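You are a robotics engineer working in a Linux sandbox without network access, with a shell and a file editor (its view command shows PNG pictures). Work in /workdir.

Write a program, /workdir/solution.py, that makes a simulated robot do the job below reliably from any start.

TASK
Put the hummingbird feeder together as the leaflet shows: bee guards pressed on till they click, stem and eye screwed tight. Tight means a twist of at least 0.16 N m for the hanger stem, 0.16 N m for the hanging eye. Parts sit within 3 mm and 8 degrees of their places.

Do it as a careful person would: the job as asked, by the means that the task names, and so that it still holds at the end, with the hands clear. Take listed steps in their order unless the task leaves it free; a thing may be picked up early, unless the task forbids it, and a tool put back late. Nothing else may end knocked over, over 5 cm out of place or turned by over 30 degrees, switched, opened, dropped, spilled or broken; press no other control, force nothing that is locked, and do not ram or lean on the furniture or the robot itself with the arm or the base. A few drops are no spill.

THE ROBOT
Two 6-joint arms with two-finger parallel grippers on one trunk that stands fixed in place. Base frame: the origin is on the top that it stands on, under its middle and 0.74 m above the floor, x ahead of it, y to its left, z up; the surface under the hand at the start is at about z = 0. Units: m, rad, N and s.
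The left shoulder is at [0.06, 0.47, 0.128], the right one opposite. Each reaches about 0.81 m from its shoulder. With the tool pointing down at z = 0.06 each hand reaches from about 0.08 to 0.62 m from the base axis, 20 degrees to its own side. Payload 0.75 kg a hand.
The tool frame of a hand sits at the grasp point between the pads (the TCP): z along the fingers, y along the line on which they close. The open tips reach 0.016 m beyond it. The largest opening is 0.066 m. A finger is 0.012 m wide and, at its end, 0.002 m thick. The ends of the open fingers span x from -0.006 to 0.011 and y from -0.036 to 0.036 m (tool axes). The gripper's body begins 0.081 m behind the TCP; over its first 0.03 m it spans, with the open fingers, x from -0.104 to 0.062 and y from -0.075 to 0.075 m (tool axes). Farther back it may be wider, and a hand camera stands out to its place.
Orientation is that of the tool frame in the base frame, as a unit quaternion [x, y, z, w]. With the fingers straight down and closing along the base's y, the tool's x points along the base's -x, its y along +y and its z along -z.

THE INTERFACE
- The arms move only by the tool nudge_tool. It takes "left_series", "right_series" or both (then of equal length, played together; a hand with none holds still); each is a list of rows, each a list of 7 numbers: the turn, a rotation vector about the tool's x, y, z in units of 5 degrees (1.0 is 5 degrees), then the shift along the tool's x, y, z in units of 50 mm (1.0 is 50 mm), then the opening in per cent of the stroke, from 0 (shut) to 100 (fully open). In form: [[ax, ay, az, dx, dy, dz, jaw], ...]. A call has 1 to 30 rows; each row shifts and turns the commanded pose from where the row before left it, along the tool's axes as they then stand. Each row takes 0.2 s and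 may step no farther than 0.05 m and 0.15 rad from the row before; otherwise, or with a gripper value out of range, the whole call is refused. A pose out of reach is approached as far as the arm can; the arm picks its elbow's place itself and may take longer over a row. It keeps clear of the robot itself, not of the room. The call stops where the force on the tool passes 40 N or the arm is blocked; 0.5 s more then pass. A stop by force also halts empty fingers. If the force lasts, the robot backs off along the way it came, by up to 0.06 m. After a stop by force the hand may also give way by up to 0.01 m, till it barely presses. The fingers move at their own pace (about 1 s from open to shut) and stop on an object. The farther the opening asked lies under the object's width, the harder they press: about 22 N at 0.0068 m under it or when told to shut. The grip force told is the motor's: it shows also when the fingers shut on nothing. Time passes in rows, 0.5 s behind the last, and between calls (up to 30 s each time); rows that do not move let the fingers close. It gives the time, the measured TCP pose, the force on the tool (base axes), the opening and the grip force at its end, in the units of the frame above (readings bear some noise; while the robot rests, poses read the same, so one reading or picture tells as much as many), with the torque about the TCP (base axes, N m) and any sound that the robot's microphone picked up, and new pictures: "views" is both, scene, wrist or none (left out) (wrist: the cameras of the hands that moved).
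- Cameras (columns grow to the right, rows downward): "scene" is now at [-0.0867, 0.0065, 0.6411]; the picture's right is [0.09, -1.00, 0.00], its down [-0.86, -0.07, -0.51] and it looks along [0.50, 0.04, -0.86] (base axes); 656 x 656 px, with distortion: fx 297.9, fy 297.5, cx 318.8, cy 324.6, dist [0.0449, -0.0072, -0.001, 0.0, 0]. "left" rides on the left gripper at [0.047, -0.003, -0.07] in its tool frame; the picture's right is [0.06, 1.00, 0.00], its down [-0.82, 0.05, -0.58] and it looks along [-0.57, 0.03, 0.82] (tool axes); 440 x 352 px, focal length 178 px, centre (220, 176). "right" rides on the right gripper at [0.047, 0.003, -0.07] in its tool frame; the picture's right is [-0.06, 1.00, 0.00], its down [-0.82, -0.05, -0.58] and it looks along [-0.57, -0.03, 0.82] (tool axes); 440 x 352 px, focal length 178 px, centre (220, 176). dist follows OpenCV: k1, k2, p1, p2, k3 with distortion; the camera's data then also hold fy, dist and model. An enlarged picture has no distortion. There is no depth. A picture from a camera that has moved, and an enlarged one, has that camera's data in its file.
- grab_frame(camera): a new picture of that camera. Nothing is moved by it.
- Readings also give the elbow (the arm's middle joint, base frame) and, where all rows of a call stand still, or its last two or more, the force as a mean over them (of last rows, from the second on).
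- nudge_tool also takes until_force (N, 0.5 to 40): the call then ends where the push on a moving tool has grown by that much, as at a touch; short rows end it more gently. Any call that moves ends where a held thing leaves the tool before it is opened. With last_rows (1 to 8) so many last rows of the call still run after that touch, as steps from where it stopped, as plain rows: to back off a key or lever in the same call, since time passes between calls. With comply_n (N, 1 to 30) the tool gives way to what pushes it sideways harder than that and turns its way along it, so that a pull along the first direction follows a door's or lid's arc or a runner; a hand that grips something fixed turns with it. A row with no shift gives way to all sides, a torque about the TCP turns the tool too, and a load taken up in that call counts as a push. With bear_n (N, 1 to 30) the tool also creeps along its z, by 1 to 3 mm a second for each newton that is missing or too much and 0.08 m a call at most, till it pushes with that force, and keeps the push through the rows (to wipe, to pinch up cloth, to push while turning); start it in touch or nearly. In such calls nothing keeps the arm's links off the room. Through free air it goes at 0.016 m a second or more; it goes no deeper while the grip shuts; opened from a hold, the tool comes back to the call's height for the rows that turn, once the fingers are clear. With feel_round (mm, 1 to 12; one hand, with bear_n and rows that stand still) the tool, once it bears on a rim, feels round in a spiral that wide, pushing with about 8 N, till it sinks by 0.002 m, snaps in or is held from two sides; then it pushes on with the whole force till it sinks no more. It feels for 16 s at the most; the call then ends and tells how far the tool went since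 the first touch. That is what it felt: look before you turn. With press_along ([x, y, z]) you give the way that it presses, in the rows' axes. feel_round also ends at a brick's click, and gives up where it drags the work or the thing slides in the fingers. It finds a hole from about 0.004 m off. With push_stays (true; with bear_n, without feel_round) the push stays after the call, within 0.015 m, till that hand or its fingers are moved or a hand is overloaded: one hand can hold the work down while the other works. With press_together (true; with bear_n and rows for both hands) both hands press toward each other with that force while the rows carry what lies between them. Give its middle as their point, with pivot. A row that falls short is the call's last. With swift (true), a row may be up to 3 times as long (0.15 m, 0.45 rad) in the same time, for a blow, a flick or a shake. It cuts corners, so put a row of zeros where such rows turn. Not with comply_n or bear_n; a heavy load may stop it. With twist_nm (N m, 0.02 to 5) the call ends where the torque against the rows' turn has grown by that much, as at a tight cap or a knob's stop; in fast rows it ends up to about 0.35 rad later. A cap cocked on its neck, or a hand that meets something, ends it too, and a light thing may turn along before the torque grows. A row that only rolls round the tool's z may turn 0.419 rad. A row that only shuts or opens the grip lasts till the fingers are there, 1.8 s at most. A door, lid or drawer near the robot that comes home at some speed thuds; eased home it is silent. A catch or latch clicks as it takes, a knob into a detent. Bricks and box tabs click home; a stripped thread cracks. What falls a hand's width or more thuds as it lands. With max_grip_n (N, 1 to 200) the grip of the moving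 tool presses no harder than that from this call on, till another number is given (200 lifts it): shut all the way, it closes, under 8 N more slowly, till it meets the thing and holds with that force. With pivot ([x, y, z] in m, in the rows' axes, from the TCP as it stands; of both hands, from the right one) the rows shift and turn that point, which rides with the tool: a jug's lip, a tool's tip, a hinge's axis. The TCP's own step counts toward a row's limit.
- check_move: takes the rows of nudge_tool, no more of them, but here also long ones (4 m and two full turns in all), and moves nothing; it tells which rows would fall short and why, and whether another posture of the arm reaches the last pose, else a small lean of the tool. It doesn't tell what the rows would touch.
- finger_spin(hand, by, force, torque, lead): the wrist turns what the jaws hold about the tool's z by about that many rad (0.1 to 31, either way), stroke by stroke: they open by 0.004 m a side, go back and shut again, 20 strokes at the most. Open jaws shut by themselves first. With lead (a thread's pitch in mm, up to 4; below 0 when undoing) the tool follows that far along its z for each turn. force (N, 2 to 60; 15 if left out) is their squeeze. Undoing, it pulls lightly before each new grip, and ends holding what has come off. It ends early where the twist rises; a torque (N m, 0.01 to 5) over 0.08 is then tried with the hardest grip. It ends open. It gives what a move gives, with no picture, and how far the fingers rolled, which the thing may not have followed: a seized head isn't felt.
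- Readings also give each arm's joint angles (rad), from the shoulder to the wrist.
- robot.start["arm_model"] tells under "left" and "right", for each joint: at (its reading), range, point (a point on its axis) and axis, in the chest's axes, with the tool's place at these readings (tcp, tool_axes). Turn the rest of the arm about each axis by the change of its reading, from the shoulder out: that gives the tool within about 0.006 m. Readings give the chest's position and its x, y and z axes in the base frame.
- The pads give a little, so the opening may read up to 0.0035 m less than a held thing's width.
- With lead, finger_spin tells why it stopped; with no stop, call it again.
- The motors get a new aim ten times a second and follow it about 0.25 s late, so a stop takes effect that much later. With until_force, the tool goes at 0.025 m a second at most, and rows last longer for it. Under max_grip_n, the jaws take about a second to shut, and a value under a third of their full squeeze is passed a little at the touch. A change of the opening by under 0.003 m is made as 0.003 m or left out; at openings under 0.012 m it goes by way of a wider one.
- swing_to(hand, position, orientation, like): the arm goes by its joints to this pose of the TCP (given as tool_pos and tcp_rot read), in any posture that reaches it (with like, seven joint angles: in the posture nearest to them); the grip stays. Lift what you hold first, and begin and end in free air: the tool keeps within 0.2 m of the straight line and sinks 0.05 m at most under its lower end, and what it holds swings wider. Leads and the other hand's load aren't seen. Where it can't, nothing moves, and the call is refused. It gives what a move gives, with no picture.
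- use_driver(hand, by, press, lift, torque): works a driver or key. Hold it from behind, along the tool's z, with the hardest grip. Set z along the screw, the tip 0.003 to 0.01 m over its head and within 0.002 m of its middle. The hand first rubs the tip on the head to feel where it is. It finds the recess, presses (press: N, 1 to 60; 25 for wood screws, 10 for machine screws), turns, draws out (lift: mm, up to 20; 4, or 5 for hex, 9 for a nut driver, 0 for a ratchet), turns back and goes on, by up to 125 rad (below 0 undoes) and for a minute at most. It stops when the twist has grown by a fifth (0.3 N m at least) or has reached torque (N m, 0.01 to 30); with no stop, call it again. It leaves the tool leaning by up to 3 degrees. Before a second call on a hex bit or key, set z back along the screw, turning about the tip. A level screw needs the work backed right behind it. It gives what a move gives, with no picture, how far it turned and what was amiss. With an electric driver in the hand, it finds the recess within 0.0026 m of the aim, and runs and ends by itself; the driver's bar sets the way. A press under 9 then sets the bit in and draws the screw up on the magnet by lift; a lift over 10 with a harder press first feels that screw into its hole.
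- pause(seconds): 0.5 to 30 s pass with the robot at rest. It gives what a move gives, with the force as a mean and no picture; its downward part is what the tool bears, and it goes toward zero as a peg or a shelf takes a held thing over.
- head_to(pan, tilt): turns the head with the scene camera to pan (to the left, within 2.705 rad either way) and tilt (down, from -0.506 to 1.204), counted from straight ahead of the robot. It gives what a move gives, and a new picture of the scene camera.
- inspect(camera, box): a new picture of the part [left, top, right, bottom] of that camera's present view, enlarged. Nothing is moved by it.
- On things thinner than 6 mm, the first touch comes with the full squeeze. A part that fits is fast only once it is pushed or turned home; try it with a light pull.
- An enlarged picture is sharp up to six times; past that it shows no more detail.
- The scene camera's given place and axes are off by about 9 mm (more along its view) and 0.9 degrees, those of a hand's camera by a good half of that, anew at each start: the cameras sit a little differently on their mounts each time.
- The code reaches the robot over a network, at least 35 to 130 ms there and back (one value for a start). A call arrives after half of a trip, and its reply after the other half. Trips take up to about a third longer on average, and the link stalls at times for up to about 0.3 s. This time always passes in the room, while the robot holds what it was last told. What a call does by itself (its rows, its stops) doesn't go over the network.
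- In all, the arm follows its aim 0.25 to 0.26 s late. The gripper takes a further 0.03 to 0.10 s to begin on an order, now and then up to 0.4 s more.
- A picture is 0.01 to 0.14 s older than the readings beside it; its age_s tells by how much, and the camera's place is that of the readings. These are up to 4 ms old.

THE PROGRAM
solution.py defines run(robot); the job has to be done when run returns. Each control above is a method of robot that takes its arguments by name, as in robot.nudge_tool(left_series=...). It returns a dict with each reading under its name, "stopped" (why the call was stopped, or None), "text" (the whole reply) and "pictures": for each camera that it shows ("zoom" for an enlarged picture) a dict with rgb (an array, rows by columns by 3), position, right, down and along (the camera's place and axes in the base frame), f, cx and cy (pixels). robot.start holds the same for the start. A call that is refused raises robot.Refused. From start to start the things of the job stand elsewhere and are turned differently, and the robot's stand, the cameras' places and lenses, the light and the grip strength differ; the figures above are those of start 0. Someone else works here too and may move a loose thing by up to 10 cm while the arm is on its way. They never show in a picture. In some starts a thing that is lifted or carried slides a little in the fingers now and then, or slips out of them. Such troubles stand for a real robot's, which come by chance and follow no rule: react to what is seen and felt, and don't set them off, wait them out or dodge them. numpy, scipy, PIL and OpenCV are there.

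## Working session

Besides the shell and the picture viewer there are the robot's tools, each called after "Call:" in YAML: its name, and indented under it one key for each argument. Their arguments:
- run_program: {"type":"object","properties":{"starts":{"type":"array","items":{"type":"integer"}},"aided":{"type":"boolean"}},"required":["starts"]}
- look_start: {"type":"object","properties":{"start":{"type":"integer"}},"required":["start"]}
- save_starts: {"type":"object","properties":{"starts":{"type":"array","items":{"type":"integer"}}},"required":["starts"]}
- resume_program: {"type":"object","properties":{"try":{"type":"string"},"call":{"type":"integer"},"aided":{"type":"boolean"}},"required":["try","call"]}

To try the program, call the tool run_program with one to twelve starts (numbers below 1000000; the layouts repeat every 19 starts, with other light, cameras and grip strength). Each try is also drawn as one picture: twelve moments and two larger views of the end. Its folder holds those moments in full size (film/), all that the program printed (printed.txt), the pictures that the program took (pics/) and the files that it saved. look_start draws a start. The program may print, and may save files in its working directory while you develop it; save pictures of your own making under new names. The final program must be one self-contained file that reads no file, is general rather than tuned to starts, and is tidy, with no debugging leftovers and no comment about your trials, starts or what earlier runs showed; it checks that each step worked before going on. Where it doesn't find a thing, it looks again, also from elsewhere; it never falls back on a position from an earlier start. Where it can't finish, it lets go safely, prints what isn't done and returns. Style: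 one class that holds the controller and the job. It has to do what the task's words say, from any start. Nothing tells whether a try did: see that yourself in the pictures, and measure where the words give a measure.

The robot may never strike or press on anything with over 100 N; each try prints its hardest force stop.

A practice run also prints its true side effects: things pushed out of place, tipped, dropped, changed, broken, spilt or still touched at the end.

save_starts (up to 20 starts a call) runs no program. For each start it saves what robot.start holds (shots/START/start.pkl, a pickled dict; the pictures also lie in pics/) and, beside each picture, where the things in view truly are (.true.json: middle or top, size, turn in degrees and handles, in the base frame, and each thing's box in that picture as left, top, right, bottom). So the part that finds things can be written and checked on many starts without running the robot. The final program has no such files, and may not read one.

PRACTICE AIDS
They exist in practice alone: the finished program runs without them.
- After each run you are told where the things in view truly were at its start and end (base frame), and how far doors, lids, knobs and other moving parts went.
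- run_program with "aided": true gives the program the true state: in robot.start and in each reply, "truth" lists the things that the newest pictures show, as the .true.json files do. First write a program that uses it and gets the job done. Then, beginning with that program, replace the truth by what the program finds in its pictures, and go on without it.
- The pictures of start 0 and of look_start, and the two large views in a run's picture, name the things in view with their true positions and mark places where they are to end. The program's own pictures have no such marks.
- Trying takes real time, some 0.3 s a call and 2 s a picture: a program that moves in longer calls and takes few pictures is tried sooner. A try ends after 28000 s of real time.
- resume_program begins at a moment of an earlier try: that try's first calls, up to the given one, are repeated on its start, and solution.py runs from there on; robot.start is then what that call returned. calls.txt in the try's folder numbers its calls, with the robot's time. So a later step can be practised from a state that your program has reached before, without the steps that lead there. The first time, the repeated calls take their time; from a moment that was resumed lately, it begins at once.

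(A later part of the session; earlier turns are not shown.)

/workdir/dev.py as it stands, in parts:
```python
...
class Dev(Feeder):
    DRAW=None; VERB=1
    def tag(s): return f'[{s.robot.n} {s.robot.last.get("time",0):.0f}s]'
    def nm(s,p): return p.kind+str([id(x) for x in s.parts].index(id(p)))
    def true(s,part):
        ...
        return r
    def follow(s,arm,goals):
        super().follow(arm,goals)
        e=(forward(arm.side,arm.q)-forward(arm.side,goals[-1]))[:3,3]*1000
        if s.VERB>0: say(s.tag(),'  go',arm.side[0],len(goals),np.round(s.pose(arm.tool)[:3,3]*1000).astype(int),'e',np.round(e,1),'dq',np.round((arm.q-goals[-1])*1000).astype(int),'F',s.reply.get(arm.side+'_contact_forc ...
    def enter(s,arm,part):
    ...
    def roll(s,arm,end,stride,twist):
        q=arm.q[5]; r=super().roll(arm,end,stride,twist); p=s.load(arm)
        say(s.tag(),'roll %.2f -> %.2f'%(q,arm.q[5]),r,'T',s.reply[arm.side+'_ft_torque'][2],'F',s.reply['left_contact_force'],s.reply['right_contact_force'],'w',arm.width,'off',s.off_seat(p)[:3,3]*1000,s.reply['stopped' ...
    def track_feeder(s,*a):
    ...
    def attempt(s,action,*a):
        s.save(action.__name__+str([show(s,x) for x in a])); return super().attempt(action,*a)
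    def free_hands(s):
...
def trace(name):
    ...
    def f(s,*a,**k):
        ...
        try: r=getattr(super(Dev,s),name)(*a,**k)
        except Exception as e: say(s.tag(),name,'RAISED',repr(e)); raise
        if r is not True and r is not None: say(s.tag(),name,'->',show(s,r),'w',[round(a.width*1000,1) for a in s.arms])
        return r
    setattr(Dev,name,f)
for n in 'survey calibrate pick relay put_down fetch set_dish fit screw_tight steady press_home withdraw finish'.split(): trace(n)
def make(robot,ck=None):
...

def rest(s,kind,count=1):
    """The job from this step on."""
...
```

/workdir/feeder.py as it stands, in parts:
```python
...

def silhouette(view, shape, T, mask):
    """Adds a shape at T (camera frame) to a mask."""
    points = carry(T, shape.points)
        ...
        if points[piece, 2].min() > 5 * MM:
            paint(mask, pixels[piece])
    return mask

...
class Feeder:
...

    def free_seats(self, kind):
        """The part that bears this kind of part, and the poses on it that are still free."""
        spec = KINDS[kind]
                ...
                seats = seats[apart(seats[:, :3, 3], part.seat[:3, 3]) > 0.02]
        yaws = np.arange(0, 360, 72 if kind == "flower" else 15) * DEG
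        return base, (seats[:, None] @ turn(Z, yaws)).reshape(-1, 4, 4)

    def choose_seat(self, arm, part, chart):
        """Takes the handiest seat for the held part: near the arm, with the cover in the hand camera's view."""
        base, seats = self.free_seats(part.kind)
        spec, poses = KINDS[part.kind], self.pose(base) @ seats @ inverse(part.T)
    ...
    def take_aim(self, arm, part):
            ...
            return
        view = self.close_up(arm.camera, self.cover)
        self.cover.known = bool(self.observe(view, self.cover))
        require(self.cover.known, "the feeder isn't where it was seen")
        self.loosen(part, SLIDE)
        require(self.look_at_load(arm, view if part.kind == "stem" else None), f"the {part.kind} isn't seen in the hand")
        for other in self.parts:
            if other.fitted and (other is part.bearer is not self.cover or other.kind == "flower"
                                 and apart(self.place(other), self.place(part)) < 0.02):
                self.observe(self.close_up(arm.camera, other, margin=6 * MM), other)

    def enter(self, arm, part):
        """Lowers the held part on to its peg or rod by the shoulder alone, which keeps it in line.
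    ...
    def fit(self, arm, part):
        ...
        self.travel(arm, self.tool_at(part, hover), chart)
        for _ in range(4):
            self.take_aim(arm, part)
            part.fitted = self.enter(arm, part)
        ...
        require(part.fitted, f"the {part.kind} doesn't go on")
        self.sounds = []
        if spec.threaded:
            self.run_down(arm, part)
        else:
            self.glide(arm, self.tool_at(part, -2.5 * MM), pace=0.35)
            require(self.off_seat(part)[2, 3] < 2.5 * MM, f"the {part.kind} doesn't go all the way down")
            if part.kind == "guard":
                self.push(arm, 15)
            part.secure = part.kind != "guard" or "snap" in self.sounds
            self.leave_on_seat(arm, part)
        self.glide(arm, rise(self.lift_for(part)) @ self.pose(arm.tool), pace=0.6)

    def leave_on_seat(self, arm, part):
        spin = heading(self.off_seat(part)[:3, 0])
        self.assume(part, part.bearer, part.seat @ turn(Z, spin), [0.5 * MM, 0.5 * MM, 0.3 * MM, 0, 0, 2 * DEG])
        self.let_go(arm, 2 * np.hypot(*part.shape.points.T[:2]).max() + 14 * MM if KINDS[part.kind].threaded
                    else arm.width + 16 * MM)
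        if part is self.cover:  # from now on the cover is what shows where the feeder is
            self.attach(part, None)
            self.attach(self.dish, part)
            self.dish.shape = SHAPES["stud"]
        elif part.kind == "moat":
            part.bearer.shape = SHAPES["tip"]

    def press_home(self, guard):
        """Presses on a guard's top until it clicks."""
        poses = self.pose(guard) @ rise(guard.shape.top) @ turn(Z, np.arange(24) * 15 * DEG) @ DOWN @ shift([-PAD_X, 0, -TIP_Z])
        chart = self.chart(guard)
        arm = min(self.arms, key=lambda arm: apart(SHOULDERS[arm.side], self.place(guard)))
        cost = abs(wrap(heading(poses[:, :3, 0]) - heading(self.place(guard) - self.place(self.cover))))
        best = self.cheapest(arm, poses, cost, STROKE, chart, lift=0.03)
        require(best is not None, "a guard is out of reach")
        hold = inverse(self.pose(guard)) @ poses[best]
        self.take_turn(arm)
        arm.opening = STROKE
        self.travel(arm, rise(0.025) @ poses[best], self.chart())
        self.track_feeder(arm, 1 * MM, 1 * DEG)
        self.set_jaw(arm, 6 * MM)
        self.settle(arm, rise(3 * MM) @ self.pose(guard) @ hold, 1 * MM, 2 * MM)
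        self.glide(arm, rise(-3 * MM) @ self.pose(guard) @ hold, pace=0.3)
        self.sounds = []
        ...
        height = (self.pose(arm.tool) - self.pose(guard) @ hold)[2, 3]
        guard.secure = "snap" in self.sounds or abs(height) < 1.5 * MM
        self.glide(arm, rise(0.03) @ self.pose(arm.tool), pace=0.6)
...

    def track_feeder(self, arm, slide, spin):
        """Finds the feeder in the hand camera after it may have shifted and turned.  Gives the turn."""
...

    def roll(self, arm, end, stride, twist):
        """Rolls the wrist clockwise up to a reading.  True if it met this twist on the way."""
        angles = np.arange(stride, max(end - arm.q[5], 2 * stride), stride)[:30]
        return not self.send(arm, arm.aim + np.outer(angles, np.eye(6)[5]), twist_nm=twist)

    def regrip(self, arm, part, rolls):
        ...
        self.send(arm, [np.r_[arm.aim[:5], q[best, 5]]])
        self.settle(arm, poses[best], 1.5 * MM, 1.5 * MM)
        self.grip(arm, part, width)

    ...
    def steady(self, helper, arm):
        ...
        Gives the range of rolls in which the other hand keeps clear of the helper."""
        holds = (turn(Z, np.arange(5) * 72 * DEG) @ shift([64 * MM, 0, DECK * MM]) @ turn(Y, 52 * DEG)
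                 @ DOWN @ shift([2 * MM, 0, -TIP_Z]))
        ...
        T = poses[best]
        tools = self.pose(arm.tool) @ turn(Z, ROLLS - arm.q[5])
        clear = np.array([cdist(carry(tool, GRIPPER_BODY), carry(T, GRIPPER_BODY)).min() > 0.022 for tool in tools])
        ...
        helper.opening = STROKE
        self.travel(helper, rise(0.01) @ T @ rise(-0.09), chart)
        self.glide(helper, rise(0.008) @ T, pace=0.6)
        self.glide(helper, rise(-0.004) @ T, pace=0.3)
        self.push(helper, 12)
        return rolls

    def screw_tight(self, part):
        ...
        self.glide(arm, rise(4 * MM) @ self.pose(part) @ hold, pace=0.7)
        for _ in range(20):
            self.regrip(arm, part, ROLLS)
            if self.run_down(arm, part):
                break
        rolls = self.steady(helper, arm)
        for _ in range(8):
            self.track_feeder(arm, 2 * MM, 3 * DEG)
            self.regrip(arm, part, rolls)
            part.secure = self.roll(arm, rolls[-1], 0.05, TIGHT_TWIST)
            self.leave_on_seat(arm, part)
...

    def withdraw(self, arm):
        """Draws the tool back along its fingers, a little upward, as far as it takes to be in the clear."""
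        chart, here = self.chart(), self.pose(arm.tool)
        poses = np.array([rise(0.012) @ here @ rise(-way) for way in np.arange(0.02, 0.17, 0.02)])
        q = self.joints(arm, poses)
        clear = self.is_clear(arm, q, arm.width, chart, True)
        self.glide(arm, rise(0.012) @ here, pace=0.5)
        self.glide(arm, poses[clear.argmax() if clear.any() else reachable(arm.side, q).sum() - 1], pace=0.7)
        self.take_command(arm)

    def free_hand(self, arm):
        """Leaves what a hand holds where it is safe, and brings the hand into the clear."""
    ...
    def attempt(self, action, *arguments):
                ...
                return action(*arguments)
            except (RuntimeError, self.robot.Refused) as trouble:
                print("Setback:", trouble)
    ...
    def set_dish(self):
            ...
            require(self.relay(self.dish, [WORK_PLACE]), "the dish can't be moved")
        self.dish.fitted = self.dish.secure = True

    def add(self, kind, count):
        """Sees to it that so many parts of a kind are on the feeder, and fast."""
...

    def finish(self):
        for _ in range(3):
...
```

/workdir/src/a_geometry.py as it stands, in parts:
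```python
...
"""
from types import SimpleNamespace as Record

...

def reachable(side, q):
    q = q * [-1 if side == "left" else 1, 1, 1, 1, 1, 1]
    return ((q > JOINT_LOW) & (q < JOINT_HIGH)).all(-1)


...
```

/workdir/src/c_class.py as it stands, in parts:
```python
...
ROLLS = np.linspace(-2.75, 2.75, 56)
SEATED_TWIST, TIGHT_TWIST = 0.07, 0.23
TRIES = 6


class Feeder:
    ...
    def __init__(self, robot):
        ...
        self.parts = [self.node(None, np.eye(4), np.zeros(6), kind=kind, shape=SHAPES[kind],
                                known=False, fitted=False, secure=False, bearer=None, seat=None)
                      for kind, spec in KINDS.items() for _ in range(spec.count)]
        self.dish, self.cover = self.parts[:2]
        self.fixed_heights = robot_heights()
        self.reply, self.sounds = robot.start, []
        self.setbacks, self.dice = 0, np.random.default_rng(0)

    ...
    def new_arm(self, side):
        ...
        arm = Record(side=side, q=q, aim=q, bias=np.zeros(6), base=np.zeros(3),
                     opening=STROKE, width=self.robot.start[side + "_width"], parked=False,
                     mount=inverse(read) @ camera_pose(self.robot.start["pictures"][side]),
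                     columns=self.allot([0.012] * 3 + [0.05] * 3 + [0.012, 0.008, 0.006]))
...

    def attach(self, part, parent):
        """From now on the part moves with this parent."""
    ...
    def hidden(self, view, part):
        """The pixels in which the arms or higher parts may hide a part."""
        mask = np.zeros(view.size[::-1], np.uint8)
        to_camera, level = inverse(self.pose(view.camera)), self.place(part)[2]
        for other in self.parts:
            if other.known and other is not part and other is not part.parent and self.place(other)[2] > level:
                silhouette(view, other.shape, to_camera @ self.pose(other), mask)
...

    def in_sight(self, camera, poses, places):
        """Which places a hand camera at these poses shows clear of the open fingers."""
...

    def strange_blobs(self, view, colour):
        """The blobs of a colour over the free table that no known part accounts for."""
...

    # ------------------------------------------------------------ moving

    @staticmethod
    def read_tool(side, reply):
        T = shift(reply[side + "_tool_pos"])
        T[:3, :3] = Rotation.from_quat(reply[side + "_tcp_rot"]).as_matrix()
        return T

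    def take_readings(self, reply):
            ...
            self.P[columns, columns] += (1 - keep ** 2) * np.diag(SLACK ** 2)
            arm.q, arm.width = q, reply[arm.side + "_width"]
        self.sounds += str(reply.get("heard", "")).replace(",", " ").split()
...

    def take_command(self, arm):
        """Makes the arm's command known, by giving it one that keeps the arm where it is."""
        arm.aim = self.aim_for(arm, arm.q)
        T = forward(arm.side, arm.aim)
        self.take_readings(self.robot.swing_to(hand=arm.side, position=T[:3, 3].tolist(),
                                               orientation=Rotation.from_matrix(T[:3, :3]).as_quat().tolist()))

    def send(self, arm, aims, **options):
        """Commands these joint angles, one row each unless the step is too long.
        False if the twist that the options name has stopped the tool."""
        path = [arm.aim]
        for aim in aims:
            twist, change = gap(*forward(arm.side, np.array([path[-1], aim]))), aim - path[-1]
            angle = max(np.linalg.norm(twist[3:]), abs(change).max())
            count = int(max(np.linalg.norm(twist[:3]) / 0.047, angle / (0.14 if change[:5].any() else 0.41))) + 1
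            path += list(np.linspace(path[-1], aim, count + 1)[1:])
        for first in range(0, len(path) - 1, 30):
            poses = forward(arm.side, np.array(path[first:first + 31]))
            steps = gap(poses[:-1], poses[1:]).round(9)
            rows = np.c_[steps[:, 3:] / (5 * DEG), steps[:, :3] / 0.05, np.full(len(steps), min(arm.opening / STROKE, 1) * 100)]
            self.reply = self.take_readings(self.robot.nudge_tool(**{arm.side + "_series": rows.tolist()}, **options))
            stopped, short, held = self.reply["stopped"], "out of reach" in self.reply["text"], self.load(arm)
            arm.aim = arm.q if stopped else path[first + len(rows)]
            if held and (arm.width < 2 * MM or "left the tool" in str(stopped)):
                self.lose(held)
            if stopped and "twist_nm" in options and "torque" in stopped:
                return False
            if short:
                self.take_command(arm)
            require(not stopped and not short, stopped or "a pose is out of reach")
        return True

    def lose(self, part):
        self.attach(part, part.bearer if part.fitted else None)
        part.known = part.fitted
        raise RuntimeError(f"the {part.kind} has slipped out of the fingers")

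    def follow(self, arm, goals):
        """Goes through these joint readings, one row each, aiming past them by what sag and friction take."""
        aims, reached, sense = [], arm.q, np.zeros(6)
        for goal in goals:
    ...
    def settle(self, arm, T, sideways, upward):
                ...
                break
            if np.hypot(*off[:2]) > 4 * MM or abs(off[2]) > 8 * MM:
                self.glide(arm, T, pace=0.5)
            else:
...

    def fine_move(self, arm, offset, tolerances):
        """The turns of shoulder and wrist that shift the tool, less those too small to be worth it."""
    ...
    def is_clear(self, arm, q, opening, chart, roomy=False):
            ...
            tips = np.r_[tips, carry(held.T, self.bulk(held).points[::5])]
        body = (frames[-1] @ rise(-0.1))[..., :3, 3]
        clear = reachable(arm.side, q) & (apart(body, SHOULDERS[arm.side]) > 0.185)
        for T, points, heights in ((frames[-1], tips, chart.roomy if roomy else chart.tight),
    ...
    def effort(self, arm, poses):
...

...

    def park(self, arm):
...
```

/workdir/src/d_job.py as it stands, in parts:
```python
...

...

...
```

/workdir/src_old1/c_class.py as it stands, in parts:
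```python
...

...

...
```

```bash
cd /workdir && mkdir -p scratch && cd scratch && cat > t3.py <<'E'
import sys; sys.path.insert(0,'/workdir')
from dev import *
import resource
r=Replay('/workdir/runs/022_start8',366); s=make(r,'/workdir/runs/022_start8/ck366.pkl')
old=Dev.travel
def tr(s,arm,T,chart):
    try: return old(s,arm,T,chart)
    except RuntimeError:
        q=s.joints(arm,T); print('goal',q,reachable(arm.side,q),s.is_clear(arm,q,STROKE,chart),s.is_clear(arm,q,STROKE,chart,True),T[:3,3],'from',arm.q)
        pickle.dump({k:v for k,v in s.__dict__.items() if k!='robot'},open('ck459.pkl','wb'))
        raise End()
Dev.travel=tr
t=time.process_time()
try: s.attempt(s.add,'eye',1)
except End as e: print(e)
print(time.process_time()-t,resource.getrusage(0).ru_maxrss/1000)
E
python3 t3.py; ls ../shots | tr '\n' ' '; cd ..; cat >> t2.py <<'E'
P=carry(T,np.array([[-0.02,0,-0.07]]))[:,0]; f=apart(P,np.zeros(3))[550:]; print(np.sort(f[bad[550:]]), np.sort(f[~bad[550:]])[:20])
E
python3 t2.py | tail -1
```

```text
goal [0.67 1.21 0.19 0.83 2.11 1.35] False False False [ 0.4  -0.05  0.11] from [ 0.05 -0.48  1.95 -0.07  1.66  0.03]

5.060831885 111.744
0 1 10 11 12 13 14 15 16 17 18 2 3 4 5 6 7 8 9 [0.1  0.1  0.1  0.11 0.12 0.13 0.13] [0.1  0.1  0.11 0.11 0.11 0.12 0.12 0.12 0.12 0.12 0.13 0.13 0.13 0.13 0.13 0.13 0.13 0.13 0.13 0.13]
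```

```bash
cd /workdir && cat > t2.py <<'E'
from dev import *
for c in ((0.26,0),(0.28,0.02),(0.24,-0.02),(0.24,0.02),(0.28,-0.02)):
  for tilt in (52,45):
    a=np.arange(-150,10,5)
    T=shift([c[0],c[1],0.029])@turn(Z,a*DEG)@shift([64*MM,0,DECK*MM])@turn(Y,tilt*DEG)@DOWN@shift([2*MM,0,-TIP_Z])
    q=backward('right',T); ok=reachable('right',q)
    r=[reachable('right',backward('right',rise(0.01)@T@rise(-d))) for d in (0.04,0.06,0.09)]
    print(c,tilt,''.join('.' if not ok[k] else str(sum(x[k] for x in r)) if q[k,4]>0.5 else 's' for k in range(len(a))),'q4',np.round(q[6:20:3,4],2))
print(a)
E
python3 t2.py
```

```text
(0.26, 0) 52 ......s..sss3333333333333310.... q4 [0.34 0.35 0.55 0.78 1.03]
(0.26, 0) 45 ..........sss333333333333320.... q4 [0.16 0.18 0.46 0.72 0.98]
(0.28, 0.02) 52 .....s...sss33333333333320...... q4 [0.29 0.32 0.54 0.79 1.05]
(0.28, 0.02) 45 ..........sss33333333333310..... q4 [0.13 0.19 0.47 0.74 1.01]
(0.24, -0.02) 52 ..........ss33333333333333320... q4 [0.38 0.37 0.55 0.78 1.01]
(0.24, -0.02) 45 ..........sss33333333333333210.. q4 [0.2  0.18 0.45 0.7  0.95]
(0.24, 0.02) 52 ..........sss333333333333310.... q4 [0.35 0.31 0.49 0.73 0.98]
(0.24, 0.02) 45 ...........sss33333333333320.... q4 [0.21 0.13 0.4  0.67 0.93]
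(0.28, -0.02) 52 .....s...ss33333333333333210.... q4 [0.33 0.39 0.6  0.84 1.08]
(0.28, -0.02) 45 ....s.....ss3333333333333310.... q4 [0.13 0.24 0.51 0.77 1.02]
[-150 -145 -140 -135 -130 -125 -120 -115 -110 -105 -100  -95  -90  -85  -80  -75  -70  -65  -60  -55  -50  -45  -40  -35  -30  -25  -20  -15  -10   -5    0    5]
```

```bash
cd /workdir && cp -r src src_old2 && python3 - <<'E'
import re
def sub(path, old, new, count=1):
    s=open(path).read()
    assert old in s, (path, old[:60])
    open(path,'w').write(s.replace(old,new,count))

A='src/a_geometry.py'; B='src/b_vision.py'; C='src/c_class.py'; D='src/d_job.py'; E='src/e_fit.py'; F='src/f_steps.py'
sub(A,'from types import','from contextlib import suppress\nfrom types import')
sub(A,'''def reachable(side, q):
    q = q * [-1 if side == "left" else 1, 1, 1, 1, 1, 1]
    return ((q > JOINT_LOW) & (q < JOINT_HIGH)).all(-1)
''','''def within_limits(side, q):
    """The nearest angles that the joints allow."""
    mirror = [-1 if side == "left" else 1, 1, 1, 1, 1, 1]
    return np.clip(q * mirror, JOINT_LOW, JOINT_HIGH) * mirror


def reachable(side, q):
    return (within_limits(side, q) == q).all(-1)


def spares_robot(side, T):
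    """Whether the robot lets a tool come this near to the arm's base and to the camera's pole."""
    body, *knuckles = np.moveaxis(carry(T, np.array([[-20, 0, -70], [0, 20, -30], [0, -20, -30]]) * MM), -2, 0)
    return (apart(body, SHOULDERS[side]) > 0.195) & (apart(knuckles, (0, 0)) > 0.092).all(0)
''')
sub(B,'''def silhouette(view, shape, T, mask):
    """Adds a shape at T (camera frame) to a mask."""''','''def blank(view):
    return np.zeros(view.size[::-1], np.uint8)


def silhouette(view, shape, T, mask, value=1):
    """Paints a shape at T (camera frame) into a mask."""''')
sub(B,'paint(mask, pixels[piece])\n    return mask','paint(mask, pixels[piece], value)\n    return mask')

s=open(C).read()
s=s.replace('''        self.reply, self.sounds = robot.start, []
''','''        self.sounds = []
''')
s=s.replace("known=False, fitted=False, secure=False, bearer=None, seat=None)","known=False, fitted=False, snug=False, secure=False, bearer=None, seat=None)")
s=s.replace('''opening=STROKE, width=self.robot.start[side + "_width"], parked=False,''','''opening=STROKE, width=self.robot.start[side + "_width"], parked=False,
                     angles=self.robot.start[side + "_joint angles"],''')
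s=s.replace("mask = np.zeros(view.size[::-1], np.uint8)\n        to_camera","mask = blank(view)\n        to_camera")
s=s.replace('''    def in_sight(self, camera, poses, places):''','''    def tint(self, view, part):
        """How much of a part's place in a picture has its colour; None if little of it is in view."""
        T = self.relation(part, view.camera)[0]
        middle = project(view, carry(T, part.shape.middle[None])[0])
        whole = silhouette(view, part.shape, T, blank(view)) > 0
        visible = whole & (self.hidden(view, part) == 0)
        if ((middle > 0) & (middle < view.size)).all() and visible.sum() > max(0.15 * whole.sum(), 12):
            return colour_map(view, part.shape.colour)[visible].mean()
        return None

    def looks_seated(self, view, part):
        """Whether a picture shows a part on the feeder; None if it can't tell."""
        tint = self.tint(view, part)
        return None if tint is None else bool(tint > (0.85 if part.kind == "moat" else 0.4))

    def track_feeder(self, camera, slide, spin):
        """Finds the feeder after it may have shifted and turned by about this much.  Gives the turn."""
        before = self.pose(self.cover)
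        self.loosen(self.cover, self.on_table(self.cover, before, slide, spin))
        turns = turn(Z, np.arange(-1, 1.01, 1 / 12) * min(3 * spin, 36 * DEG))
        view = self.close_up(camera, self.cover, margin=12 * MM + 3 * slide)
        require(self.observe(view, self.cover, 3 * slide, turns), "the feeder isn't where it was seen")
        return abs(gap(before, self.pose(self.cover))[5])

    def in_sight(self, camera, poses, places):''')
a=s.index('    def strange_blobs'); b=s.index('    # ------------------------------------------------------------ moving')
s=s[:a]+'''    def ground(self, view, pixel):
        """The place on the table, or on the cover, of a low thing that is seen at this pixel."""
        T, deck = self.pose(view.camera), self.pose(self.cover)[2, 3] + DECK * MM
        place = cast(view, T, pixel, deck + 0.01)
        if not (self.cover.known and apart(place, self.place(self.cover)) < 0.08):
            place = cast(view, T, pixel, 0.01)
        return place - [0, 0, 0.01]

    def strange_blobs(self, view, colour):
        """The blobs of a colour over the free table that no known part accounts for."""
        T, explained = self.pose(view.camera), blank(view)
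        for part in self.parts:
            shape = SHAPES["bowl" if colour == "white" and part is self.dish else part.kind]
            if part.known and (shape.colour in (colour, "warm") or part is self.cover and colour == "white"):
                silhouette(view, shape, inverse(T) @ self.pose(part), explained, int(shape.colour in (colour, "warm")))
        scale = view.f / T[2, 3]
        mask = (colour_map(view, colour) > 0.5) & (grown(explained, int(1 + 2 * MM * scale)) == 0)
        _, _, stats, middles = cv2.connectedComponentsWithStats(grown(mask.astype(np.uint8), int(1.5 * MM * scale)))
        for (left, top, wide, high, area), middle in zip(stats[1:], middles[1:]):
            place = self.ground(view, middle)
            if (area > 15 * (MM * scale) ** 2 and look_up(self.fixed_heights, place) == 0
                    and -0.07 < place[0] < 0.8 and abs(place[1]) < 0.65):
                whole = min(left, top) > 0 and (np.array([left + wide, top + high]) < view.size).all()
                yield middle, max(wide, high) * (inverse(T) @ np.r_[place, 1])[2] / view.f, whole

    def identify(self, view, colour, middle, extent):
        """Takes a blob for the missing part whose silhouette fits it best, if one does."""
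        T, place, choices = self.pose(view.camera), self.ground(view, middle), []
        for kind, spec in KINDS.items():
            shape = SHAPES[kind]
            if shape.colour.replace("warm", "red") != colour or not 0.7 < extent / shape.radius < 3.6:
                continue
            poses = []
            for tilt in spec.leans:
                period = 360 if tilt else spec.period
                yaws = np.arange(0, period or 1, 4 if kind == "cover" else 12) * DEG
                poses.append(resting(kind, place, yaws, tilt * DEG))
            poses = np.concatenate(poses)
            window = (4 * MM + min(0.5 * shape.radius, 0.02)) * view.f / np.linalg.norm(T[:3, 3] - place)
            score, pose = match_silhouette(view, shape, inverse(T) @ poses, window, blank(view))
            pose = T @ pose
            best = poses[np.abs(poses[:, :3, :3] - pose[:3, :3]).sum((1, 2)).argmin()]
            pixel = project(view, carry(inverse(T), pose[None, :3, 3]))[0]
            choices.append((score, kind, shift(cast(view, T, pixel, best[2, 3]) - best[:3, 3]) @ best))
        if choices:
            score, kind, pose = max(choices, key=lambda choice: choice[0])
            part = next((p for p in self.missing() if p.kind == kind), None)
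            if part and score > 0.5:
                self.assume(part, None, pose, self.on_table(part, pose, 0.1, 10 * DEG))
                part.known = bool(self.observe(view, part, window=0))

    def on_table(self, part, T, slide, twist):
        """The errors of a part that rests on the table."""
        return [slide, slide, 0.1 * MM, 0, 0, twist if KINDS[part.kind].period or lean(T) > 0.3 else 0]

    def missing(self):
        return [part for part in self.parts if not part.known]

    def search(self, view):
        """Looks closely at each strange blob of a picture, as long as parts are missing."""
        for colour in COLOURS:
            done = []
            while any(part.shape.colour.replace("warm", "red") == colour for part in self.missing()):
                todo = [middle for middle, _, _ in self.strange_blobs(view, colour)
                        if all(apart(middle, other) > 20 for other in done)]
                if not todo:
                    break
                done.append(todo[0])
                near = self.picture(view.camera, todo[0], 165)
                for shade in COLOURS:
                    for middle, extent, whole in self.strange_blobs(near, shade):
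                        if whole:
                            self.identify(near, shade, middle, extent)

    def take_stock(self):
        """Finds the feeder anew and sees which parts are on it."""
        self.track_feeder(self.scene, 35 * MM, 30 * DEG)
        view, found = self.close_up(self.scene, self.cover, margin=0.04), self.cover.T

        def agreement(fifths):
            self.cover.T = found @ turn(Z, fifths * 72 * DEG)
            return sum(bool(self.looks_seated(view, part)) for part in self.parts[2:] if part.fitted)

        agreement(max(range(5), key=agreement))
        for part in self.parts[2:]:
            if part.fitted and self.looks_seated(view, part) is False:
                part.known = part.fitted = part.snug = part.secure = False
                part.parent, self.stem.shape = None, SHAPES["stem"] if part.kind == "moat" else self.stem.shape
        for part in self.missing():
            part.bearer, seats = self.free_seats(part.kind, [0])
            for part.seat in seats if part.kind == self.next_kind() else ():
                self.assume(part, part.bearer, part.seat, np.zeros(6))
                if self.looks_seated(view, part):
                    self.count_as_seated(part)
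                    break
                part.parent, part.known = None, False

    def survey(self):
        """Looks over the table, with the arms out of the way, until all parts are known.
        Where the scene camera doesn't show them all, the hand cameras search too."""
        for arm in self.arms:
            self.park(arm)
        for pan, tilt in ((0, 1.05), (0.35, 0.9), (-0.35, 0.9)):
            view = self.turn_head(pan, tilt)
            if not pan and not self.cover.known:
                self.fixed_heights = np.maximum(robot_heights(), backdrop_heights(view, self.pose(self.scene)))
            if not pan and self.cover.fitted:
                self.take_stock()
            for part in self.loose_parts():
                tint = self.tint(view, part)
                part.known = part.fitted or tint is None or tint > 0.25
            self.search(view)
            if not self.missing():
                return
        for arm in self.arms:
            shoulder = SHOULDERS[arm.side]
            self.take_turn(arm)
            for inward, stretch, yaw in ((0, 0.35, 0), (35, 0.45, 0), (55, 0.45, -70), (70, 0.35, 0)):
                side = -np.sign(shoulder[1]) * DEG
                self.travel(arm, shift(shoulder) @ turn(Z, side * inward) @ shift([stretch, 0, 0.06])
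                            @ turn(Z, side * yaw) @ DOWN, self.chart())
                self.search(self.picture(arm.camera))
                if not self.missing():
                    return
        raise RuntimeError("not found: " + ", ".join(part.kind for part in self.missing()))

'''+s[b:]
s=s.replace("self.dish, self.cover = self.parts[:2]","self.dish, self.cover, self.stem = self.parts[0], self.parts[1], self.parts[-3]")
s=s.replace("TRIES = 6\n",'TRIES = 6\nCOLOURS = ("red", "gold", "white")\n')
s=s.replace('''arm.q, arm.width = q, reply[arm.side + "_width"]''','''arm.q, arm.width, arm.angles = q, reply[arm.side + "_width"], reply[arm.side + "_joint angles"]''')
a=s.index('    def take_command'); b=s.index('    def follow(')
s=s[:a]+'''    def take_command(self, arm):
        """Makes the arm's command known, by giving it one that keeps the arm where it is."""
        arm.aim = self.aim_for(arm, arm.q)
        T = forward(arm.side, arm.aim)
        with suppress(self.robot.Refused):
            self.take_readings(self.robot.swing_to(hand=arm.side, position=T[:3, 3].tolist(), like=list(arm.angles),
                                                   orientation=Rotation.from_matrix(T[:3, :3]).as_quat().tolist()))

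    def send(self, arm, aims, **options):
        """Commands these joint angles, one row each unless the step is too long.
        False if the arm falls short, or if the twist that the options name stops it."""
        path = [arm.aim]
        for aim in aims:
            twist, change = gap(*forward(arm.side, np.array([path[-1], aim]))), aim - path[-1]
            angle = max(np.linalg.norm(twist[3:]), abs(change).max())
            count = int(max(np.linalg.norm(twist[:3]) / 0.047, angle / (0.14 if change[:5].any() else 0.41))) + 1
            path += list(np.linspace(path[-1], aim, count + 1)[1:])
        for first in range(0, len(path) - 1, 30):
            poses = forward(arm.side, np.array(path[first:first + 31]))
            steps = gap(poses[:-1], poses[1:]).round(9)
            rows = np.c_[steps[:, 3:] / (5 * DEG), steps[:, :3] / 0.05, np.full(len(steps), min(arm.opening / STROKE, 1) * 100)]
            reply = self.take_readings(self.robot.nudge_tool(**{arm.side + "_series": rows.tolist()}, **options))
            arm.aim, held = path[first + len(rows)], self.load(arm)
            self.stopped, short = reply["stopped"] or "", "out of reach" in reply["text"]
            for other in self.arms if self.stopped else [arm] if short else []:
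                self.take_command(other)
            if held and (arm.width < 2 * MM or "left the tool" in self.stopped):
                self.lose(held)
            require(not self.stopped or "twist_nm" in options and "torque" in self.stopped, self.stopped)
            if self.stopped or short:
                return

    def lose(self, part):
        if part.fitted:
            self.count_as_seated(part)
        else:
            part.parent, part.known = None, False
        raise RuntimeError(f"the {part.kind} has slipped out of the fingers")

'''+s[b:]
s=s.replace('''one row each unless the step is too long.
        False if the arm falls short, or if the twist that the options name stops it."""''','''one row each unless the step is too long.  It ends early
        where the arm falls short or meets the twist that the options name."""''')
s=s.replace("        self.sounds = []\n        self.setbacks","        self.sounds, self.stopped = [], \"\"\n        self.setbacks")
s=s.replace('''        body = (frames[-1] @ rise(-0.1))[..., :3, 3]
        clear = reachable(arm.side, q) & (apart(body, SHOULDERS[arm.side]) > 0.185)
''','''        clear = reachable(arm.side, q) & spares_robot(arm.side, forward(arm.side, q))
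''')
s=s.replace('''                return self.drive(arm, path, pace=0.8 if self.load(arm) else 1.0)
''','''                self.drive(arm, path, pace=0.8 if self.load(arm) else 1.0)
                return self.confirm(arm, T, 20 * MM)
''')
s=s.replace('''    def fine_move(self, arm, offset''','''    def confirm(self, arm, T, tolerance):
        require(np.linalg.norm((self.pose(arm.tool) - T)[:3, 3]) < tolerance, "the hand hasn't got to its aim")

    def fine_move(self, arm, offset''')
s=s.replace('''        """About how many seconds the arm needs to get to these tool poses; after setbacks with
        a share of chance, so that other ways get tried."""
        seconds = abs((self.joints(arm, poses) - arm.q) * [2.5, 2.5, 2, 1.7, 1.7, 1.7]).max(-1)
        return seconds + 4 * max(self.setbacks - 1, 0) * self.dice.random(len(poses))
''','''        """About how many seconds the arm needs to get to these tool poses."""
        seconds = abs((self.joints(arm, poses) - arm.q) * [2.5, 2.5, 2, 1.7, 1.7, 1.7]).max(-1)
        return seconds + 4 * self.whim(len(poses))

    def whim(self, count):
        """A share of chance in the costs after repeated setbacks, so that other ways get tried."""
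        return max(self.setbacks - 1, 0) * self.dice.random(count)
''')
open(C,'w').write(s)

sub(D,'''        self.settle(arm, grasp, 1.5 * MM, 1.5 * MM)
        self.grip(arm, part, width)
        self.look_at_load(arm)''','''        self.grip(arm, part, grasp, width)
        self.look_at_load(arm)''')
sub(D,'''    def grip(self, arm, part, width):
        self.set_jaw(arm, 0)''','''    def grip(self, arm, part, grasp, width):
        self.settle(arm, grasp, 1.5 * MM, 1.5 * MM)
        self.confirm(arm, grasp, 5 * MM)
        self.set_jaw(arm, 0)''')
sub(D,'''- 6 * np.minimum(room, need + 0.04)
''','''- 6 * np.minimum(room, need + 0.04)
        cost += 0.2 * self.whim(len(spots))
''')
sub(D,'''        rest = shift(np.r_[(self.pose(part) - rest)''','''        require(self.pose(arm.tool)[2, 3] < goal[2, 3] + 7 * MM, f"the {part.kind} doesn't get down to the table")
        rest = shift(np.r_[(self.pose(part) - rest)''')
sub(D,"other.kind != kind and not other.fitted","other.kind != kind and not other.secure")

s=open(E).read()
s=s.replace('''    def free_seats(self, kind):
        """The part that bears this kind of part, and the poses on it that are still free."""''','''    def free_seats(self, kind, yaws):
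        """The part that bears this kind of part, and its free seats, turned by these angles."""''')
s=s.replace('''        yaws = np.arange(0, 360, 72 if kind == "flower" else 15) * DEG
''','')
s=s.replace("base, seats = self.free_seats(part.kind)",'base, seats = self.free_seats(part.kind, np.arange(0, 360, 72 if part.kind == "flower" else 15) * DEG)')
a=s.index('        view = self.close_up(arm.camera, self.cover)'); b=s.index('    def enter(')
s=s[:a]+'''        view = self.close_up(arm.camera, self.cover)
        require(self.observe(view, self.cover), "the feeder isn't where it was seen")
        self.loosen(part, SLIDE)
        require(self.look_at_load(arm, view if part is self.stem else None), f"the {part.kind} isn't seen in the hand")
        if part.bearer is self.stem:
            self.observe(self.close_up(arm.camera, self.stem, margin=6 * MM), self.stem)

'''+s[b:]
a=s.index('        for _ in range(4):\n            self.take_aim'); b=s.index('    def press_home')
s=s[:a]+'''        self.sounds = []
        for _ in range(4):
            self.take_aim(arm, part)
            part.fitted = self.enter(arm, part) and (spec.threaded or self.sink(arm, part))
            if part.fitted:
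                break
            self.glide(arm, self.tool_at(part, hover), pace=0.5)
        require(part.fitted, f"the {part.kind} doesn't go on")
        if spec.threaded:
            self.run_down(arm, part)
        else:
            if part.kind == "guard":
                self.push(arm, 15)
                part.secure = "snap" in self.sounds
            self.leave_on_seat(arm, part)
        self.glide(arm, rise(self.lift_for(part)) @ self.pose(arm.tool), pace=0.6)
        if part is self.cover:
            self.track_feeder(arm.camera, 1 * MM, 1 * DEG)
        else:
            require(self.looks_seated(self.picture(arm.camera), part) is not False, f"the {part.kind} isn't on its seat")

    def sink(self, arm, part):
        """Lowers a part that is on its peg or rod.  True if it gets down to its seat, a guard to its catch."""
        self.glide(arm, self.tool_at(part, -2.5 * MM), pace=0.35)
        limit = (4.5 if part.kind == "guard" else 2.5) * MM
        if self.off_seat(part)[2, 3] > limit:
            self.push(arm, 6)
        return self.off_seat(part)[2, 3] < limit

    def count_as_seated(self, part):
        spin = heading(self.off_seat(part)[:3, 0])
        self.assume(part, part.bearer, part.seat @ turn(Z, spin), [0.5 * MM, 0.5 * MM, 0.3 * MM, 0, 0, 2 * DEG])
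        part.fitted, part.secure = True, part.secure or part.kind in ("cover", "flower", "moat")
        if part is self.cover:  # from now on the cover is what shows where the feeder is
            self.attach(part, None)
            self.attach(self.dish, part)
            self.dish.shape = SHAPES["stud"]
        elif part.kind == "moat":
            self.stem.shape = SHAPES["tip"]

    def leave_on_seat(self, arm, part):
        self.count_as_seated(part)
        wide = 2 * np.hypot(*part.shape.points.T[:2]).max() + 14 * MM
        self.let_go(arm, wide if KINDS[part.kind].threaded else arm.width + 16 * MM)

'''+s[b:]
s=s.replace('abs(height) < 1.5 * MM','abs(height) < 2.5 * MM')
a=s.index('    def track_feeder'); b=s.index('    def roll(')
s=s[:a]+s[b:]
s=s.replace('self.track_feeder(arm, ','self.track_feeder(arm.camera, ')
s=s.replace('''        return not self.send(arm, arm.aim + np.outer(angles, np.eye(6)[5]), twist_nm=twist)''','''        self.send(arm, arm.aim + np.outer(angles, np.eye(6)[5]), twist_nm=twist)
        return bool(self.stopped)''')
s=s.replace('''        self.settle(arm, poses[best], 1.5 * MM, 1.5 * MM)
        self.grip(arm, part, width)''','''        self.grip(arm, part, poses[best], width)''')
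a=s.index('        holds = (turn(Z, np.arange(5)'); b=s.index('        tools = self.pose(arm.tool) @ turn(Z, ROLLS')
s=s[:a]+'''        skews = np.array([0, -10, 10]) * DEG
        pegs = turn(Z, np.arange(5) * 72 * DEG) @ shift([PEG_CIRCLE * MM, 0, DECK * MM])
        holds = turn(Z, skews) @ shift([6 * MM, 0, 0]) @ turn(Y, 52 * DEG) @ DOWN @ shift([2 * MM, 0, -TIP_Z])
        poses, chart = (self.pose(self.cover) @ pegs[:, None] @ holds).reshape(-1, 4, 4), self.chart()
        starts, shoulder = rise(0.01) @ poses @ rise(-0.07), SHOULDERS[helper.side]
        handiest = heading(shoulder - self.place(self.cover)) - np.sign(shoulder[1]) * 55 * DEG
        cost = abs(wrap(heading(-poses[:, :3, 2]) - handiest)) + 1.2 * np.tile(abs(skews), 5)
        cost += 5 * np.maximum(0.55 - self.joints(helper, poses)[:, 4], 0)
        cost[~reachable(helper.side, self.joints(helper, starts))] = np.inf
        best = self.cheapest(helper, rise(6 * MM) @ poses, cost, STROKE, chart, lift=0.02)
        require(best is not None, "the other hand can't hold the feeder")
        T = poses[best]
'''+s[b:]
s=s.replace("self.travel(helper, rise(0.01) @ T @ rise(-0.09), chart)","self.travel(helper, starts[best], chart)")
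s=s.replace('''        self.push(helper, 12)
        return rolls''','''        self.push(helper, 12)
        self.confirm(helper, T, 8 * MM)
        return rolls''')
s=s.replace('''        for _ in range(20):
            self.regrip(arm, part, ROLLS)
            if self.run_down(arm, part):
                break
        rolls = self.steady(helper, arm)
        for _ in range(8):''','''        for _ in range(16):
            if not part.snug:
                self.regrip(arm, part, ROLLS)
                part.snug = self.run_down(arm, part)
        rolls = self.steady(helper, arm)
        for twist in TIGHT_TWISTS:''')
s=s.replace("0.05, TIGHT_TWIST)","0.05, twist)")
open(E,'w').write(s)
sub(C,"SEATED_TWIST, TIGHT_TWIST = 0.07, 0.23\n","SEATED_TWIST = 0.07\nTIGHT_TWISTS = (0.23, 0.23, 0.23, 0.22, 0.21, 0.2, 0.19, 0.18)  # stroke by stroke, in case the fingers slip\n")

s=open(F).read()
a=s.index('    def withdraw'); b=s.index('    def free_hand(')
s=s[:a]+'''    def withdraw(self, arm):
        """Draws the tool a little up and then back along its fingers, until it is in the clear."""
        here = rise(0.012) @ self.pose(arm.tool)
        path = within_limits(arm.side, self.joints(arm, np.array([here @ rise(-way) for way in np.arange(9) * 0.02])))
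        clear = self.is_clear(arm, path, arm.width, self.chart(), True)
        clear[0], clear[-1] = False, True
        self.drive(arm, path[:clear.argmax() + 1], pace=0.6)

'''+s[b:]
s=s.replace("except (RuntimeError, self.robot.Refused) as trouble:","except Exception as trouble:")
s=s.replace("> 8 * MM:\n            require(self.relay(self.dish","> 12 * MM:\n            require(self.relay(self.dish")
s=s.replace("self.dish.fitted = self.dish.secure = True","self.dish.secure = True")
a=s.index('    def add('); b=s.index('    def finish(')
s=s[:a]+'''    def next_kind(self):
        return next((part.kind for part in self.parts[1:] if not part.secure), None)

    def advance(self):
        """Puts the next part on the feeder and makes it fast."""
        kind = self.next_kind()
        if kind == "cover":
            self.set_dish()
        if kind and not any(part.fitted and not part.secure for part in self.parts):
            arm = self.fetch(kind)
            self.fit(arm, self.load(arm))
        for part in self.parts:
            if part.fitted and not part.secure:
                self.screw_tight(part) if KINDS[part.kind].threaded else self.press_home(part)

    def build(self):
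        try:
            for arm in self.arms:
                self.take_command(arm)
            self.attempt(self.survey)
            for arm in self.arms[::-1]:
                self.attempt(self.calibrate, arm)
            self.assemble()
        except Exception as trouble:
            print("Giving up:", trouble)
        self.finish()

    def assemble(self):
        """Works through the leaflet's steps until a last look shows every part in its place."""
        for _ in range(2 * len(self.parts)):
            if self.next_kind():
                self.attempt(self.advance)
            else:
                self.attempt(self.survey)
                if not self.next_kind():
                    return

'''+s[b:]
open(F,'w').write(s)

s=open('dev.py').read()
s=s.replace("s.reply.get(","s.robot.last.get(").replace("s.reply[","s.robot.last[")
s=s.replace("s.save(action.__name__+str([show(s,x) for x in a]))","s.save(action.__name__+' '+str(s.next_kind()))")
s=s.replace("    def follow(s,arm,goals):","""    def tint(s,view,part):
        r=super().tint(view,part)
        if part.parent is not None or r is None or r<0.45: say(s.tag(),'  tint',view.camera.name,s.nm(part),part.fitted,r if r is None else round(float(r),2))
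        return r
    def grip(s,arm,part,*a):
        try: return super().grip(arm,part,*a)
        finally: say(s.tag(),'  grip',s.nm(part),'w %.1f'%(arm.width*1000),'N',s.robot.last[arm.side+'_grip_force'])
    def follow(s,arm,goals):""")
s=s.replace("except Exception as e: say(s.tag(),name,'RAISED',repr(e)); raise","""except Exception as e:
            if not hasattr(e,'told'): e.told=1; say(s.tag(),name,'RAISED',repr(e),'' if type(e) is RuntimeError else traceback.format_exc())
            raise""")
s=s.replace("'survey calibrate pick","'advance take_stock survey calibrate pick")
s=s[:s.index("def rest(")]+'''def rest(s):
    try: s.assemble()
    except Exception as e: print('Giving up',e)
    s.finish()
'''
open('dev.py','w').write(s)
E
./mk.sh; ls shots/0 shots/0/pics; grep -n "zeros(view.size" feeder.py
```

```text
shots/0:
pics
start.pkl

shots/0/pics:
000_left.json
000_left.png
000_left.true.json
000_right.json
000_right.png
000_right.true.json
000_scene.json
000_scene.png
000_scene.true.json
363:    return np.zeros(view.size[::-1], np.uint8)
```

```bash
cd /workdir && python3 - <<'E'
def sub(path, old, new, count=1):
    s=open(path).read()
    assert old in s, (path, old[:60])
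    open(path,'w').write(s.replace(old,new,count))
C='src/c_class.py'; E='src/e_fit.py'
sub(C,'''                part.known = part.fitted = part.snug = part.secure = False
                part.parent, self.stem.shape = None, SHAPES["stem"] if part.kind == "moat" else self.stem.shape
''','''                self.forget(part)
''')
sub(C,'''                part.parent, part.known = None, False

    def survey''','''                self.forget(part)

    def survey''')
sub(C,'''            part.parent, part.known = None, False
        raise''','''            self.forget(part)
        raise''')
sub(C,'''    def attach(self, part, parent):''','''    @staticmethod
    def forget(part):
        part.parent = None
        part.known = part.fitted = part.snug = part.secure = False

    def attach(self, part, parent):''')
sub(E,'''        elif part.kind == "moat":
            self.stem.shape = SHAPES["tip"]
''','')
sub(E,'''            self.observe(self.close_up(arm.camera, self.stem, margin=6 * MM), self.stem)
''','''            rod = Record(**{**vars(self.stem), "shape": SHAPES["tip" if part.kind == "eye" else "stem"]})
            self.observe(self.close_up(arm.camera, rod, margin=6 * MM), rod)
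''')
sub(C,"if other.known and other is not part and other is not part.parent and self.place(other)[2] > level:","if other.known and other is not part.parent and self.place(other)[2] > level:")
sub('dev.py',"[id(x) for x in s.parts].index(id(p))","[x.columns for x in s.parts].index(p.columns)")
E
./mk.sh; cat > t4.py <<'E'
from dev import *
import json
class R:
    class Refused(Exception): pass
def load(n):
    r=R(); r.start=pickle.load(open(f'shots/{n}/start.pkl','rb')); s=Feeder(r)
    tr=json.load(open(f'shots/{n}/pics/000_scene.true.json'))
    tr=tr if isinstance(tr,list) else list(tr.values())[0]
    pic=r.start['pictures']['scene']; s.head.T=camera_pose(pic)
    for t in tr:
        k=NAMES.get(t['name'])
        if not k: continue
        p=next(p for p in s.parts if p.kind==k and not p.known)
        c=np.array(t.get('centre',t.get('middle')),float); c[2]=0
        tilt=t.get('tilt',0)
        yaw=t['yaw']*DEG-(np.pi/2 if tilt>20 else 0)
        s.assume(p,None,resting(k,c,yaw,tilt*DEG if tilt>20 else 0.0),np.zeros(6))
    for a in s.arms:
        a.q=backward(a.side,shift([0.28,SHOULDERS[a.side][1],0.25])@DOWN); a.parked=True
    return s
if __name__=='__main__':
  for n in range(19):
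    s=load(n); out=[]
    for p in s.parts:
        if not p.known: out.append(p.kind+'?'); continue
        ch=s.chart(p)
        ok=[t for t in TILTS if s.choices(p,[t],ch)]
        if 0 not in ok: out.append(f'{p.kind}{np.round(s.place(p)[:2]*1000).astype(int)}{ok}')
    print(n,' '.join(out))
E
python3 t4.py
```

```text
Traceback (most recent call last):
  File "/workdir/t4.py", line 23, in <module>
    s=load(n); out=[]
  File "/workdir/t4.py", line 10, in load
    for t in tr:
             ^^
TypeError: 'float' object is not iterable
```

```bash
cd /workdir && head -c 700 shots/0/pics/000_scene.true.json
```

```text
{"time_s": 0.0, "things": [{"name": "feeder dish", "centre": [0.252, 0.021, 0.032], "size": [0.158, 0.154, 0.064], "yaw": -129.0, "tilt": 0, "foot_top_z": [0.0, 0.064], "box": [286, 305, 354, 366]}, {"name": "feeder cover", "centre": [0.306, 0.296, 0.014], "size": [0.209, 0.209, 0.029], "yaw": -171.0, "tilt": 0, "foot_top_z": [-0.001, 0.028], "box": [171, 279, 256, 348]}, {"name": "feeder flower", "centre": [0.46, -0.256, 0.008], "size": [0.035, 0.033, 0.015], "yaw": 16.0, "tilt": 0, "foot_top_z": [0.0, 0.015], "box": [423, 270, 437, 282]}, {"name": "feeder flower", "centre": [0.5, -0.053, 0.008], "size": [0.035, 0.033, 0.015], "yaw": -91.0, "tilt": 0, "foot_top_z": [0.0, 0.015], "box": [348
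```

```bash
cd /workdir && sed -i "s/tr=tr if isinstance(tr,list) else list(tr.values())\[0\]/tr=tr['things']/" t4.py && python3 t4.py
```

```text
0 flower[500 -53][12, -12, 24, -24, 36, -36, -46] flower[ 62 -91][36, -36, -46] stem[604 112][] moat[579   7][36, -36, -46]
1 dish[484  37][12, -12, 24, -24, 36, -36, -46]
2 flower[527   1][24, -24, 36, -36, -46] stem[519  80][24, -24, 36, -36, -46] eye[614 152][24, -24, 36, -36]
3 flower[  61 -246][24, -24, 36, -36, -46] guard[  46 -121][36, -36, -46] moat[454 -10][12, -12, 24, -24, 36, -36, -46]
4 flower[53 77][36, -36, -46] eye[ 122 -160][12, -12, 24, -24, 36, -36, -46]
5 flower[ 69 -63][36, -36, -46] flower[147  26][12, -12, 24, -24, 36, -36, -46] guard[  86 -130][24, -24, 36, -36, -46]
6 guard[ 71 156][24, -24, 36, -36, -46]
7 moat[128 136][12, -12, 24, -24, 36, -36, -46]
8 stem[487  13][36, -36]
9 flower[161  17][12, -12, 24, -24, 36, -36, -46] moat[ 142 -116][12, -12, 24, -24, 36, -36, -46]
10 flower[  85 -225][12, -12, 24, -24, 36, -36, -46] moat[  91 -134][24, -24, 36, -36, -46]
11 guard[ 204 -404][12, 24, 36] stem[518  39][24, -24, 36, -36, -46] eye[ 518 -118][-12, -24, 36, -36]
12 flower[ 167 -347][12, 24, 36] flower[554 107][12, -12, 24, -24, 36, -36, -46]
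13 guard[ 138 -111][12, -12, 24, -24, 36, -36, -46] guard[525   2][24, -24, 36, -36, -46] stem[585  76][36, -36, -46]
14 flower[  14 -118][-46] guard[147 -99][12, -12, 24, -24, 36, -36, -46] stem[122 239][12, -12, 24, -24, 36, -36, -46] moat[158  82][12, -12, 24, -24, 36, -36, -46]
15 stem[122 236][12, -12, 24, -24, -36] moat[102 -65][24, -24, 36, -36, -46]
16 flower[500 -66][12, -12, 24, -24, 36, -36, -46] guard[  77 -101][24, -24, 36, -36, -46] moat[111  95][12, 24, -24, 36, -36, -46]
17 flower[ 139 -128][12, -12, 24, -24, 36, -36, -46] guard[464  25][12, -12, 24, -24, 36, -36, -46] eye[559 139][12, -12, 24, -24, 36, -36, -46]
18 guard[86 -2][36, -36, -46] stem[484 -46][-36]
```

```bash
cd /workdir && python3 - <<'E'
from dev import *
for st in (8,12):
    ck=sorted((int(f[2:-4]) for f in os.listdir(f'runs/022_start{st}') if f.startswith('ck')))[1]
    d=pickle.load(open(f'runs/022_start{st}/ck{ck}.pkl','rb'))
    _,_,r,_=next(tape(f'runs/022_start{st}/tape.pkl'))
    for p in d['parts']:
        if p.kind in('stem','eye'): print(st,p.kind,heading(p.T[:3,2])/DEG,[t['yaw'] for t in r['truth'] if NAMES.get(t['name'])==p.kind])
E
```

```text
8 stem -81.26506700152817 [-80.0]
8 eye -1.612690753573953 [87.0]
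12 stem 33.868971609455926 [35.0]
12 eye 150.31675129563928 [-120.0]
```

```bash
cd /workdir && sed -i "s/(np.pi\/2 if tilt>20 else 0)/(np.pi\/2 if k=='eye' else 0)/" t4.py && python3 t4.py | grep -o '^[0-9]* \|\(stem\|eye\)\[[^]]*\]\[[^]]*\]' | tr '\n' ' '
```

```text
0  stem[604 112][-24, -36, -46] 1  2  stem[519  80][12, -12, 24, -24] eye[614 152][24, -24, 36, -36, -46] 3  4  eye[ 122 -160][12, -12, 24, -24, 36, -36, -46] 5  6  7  8  stem[487  13][12, 24, -24, 36, -36, -46] 9  10  11  stem[518  39][24, -24, 36, -36, -46] eye[ 518 -118][-12, -24, 36, -36] 12  13  stem[585  76][] 14  15  16  17  eye[559 139][12, -12, 24, -24, 36, -36, -46] 18  stem[484 -46][-12, -24, -36] 
```

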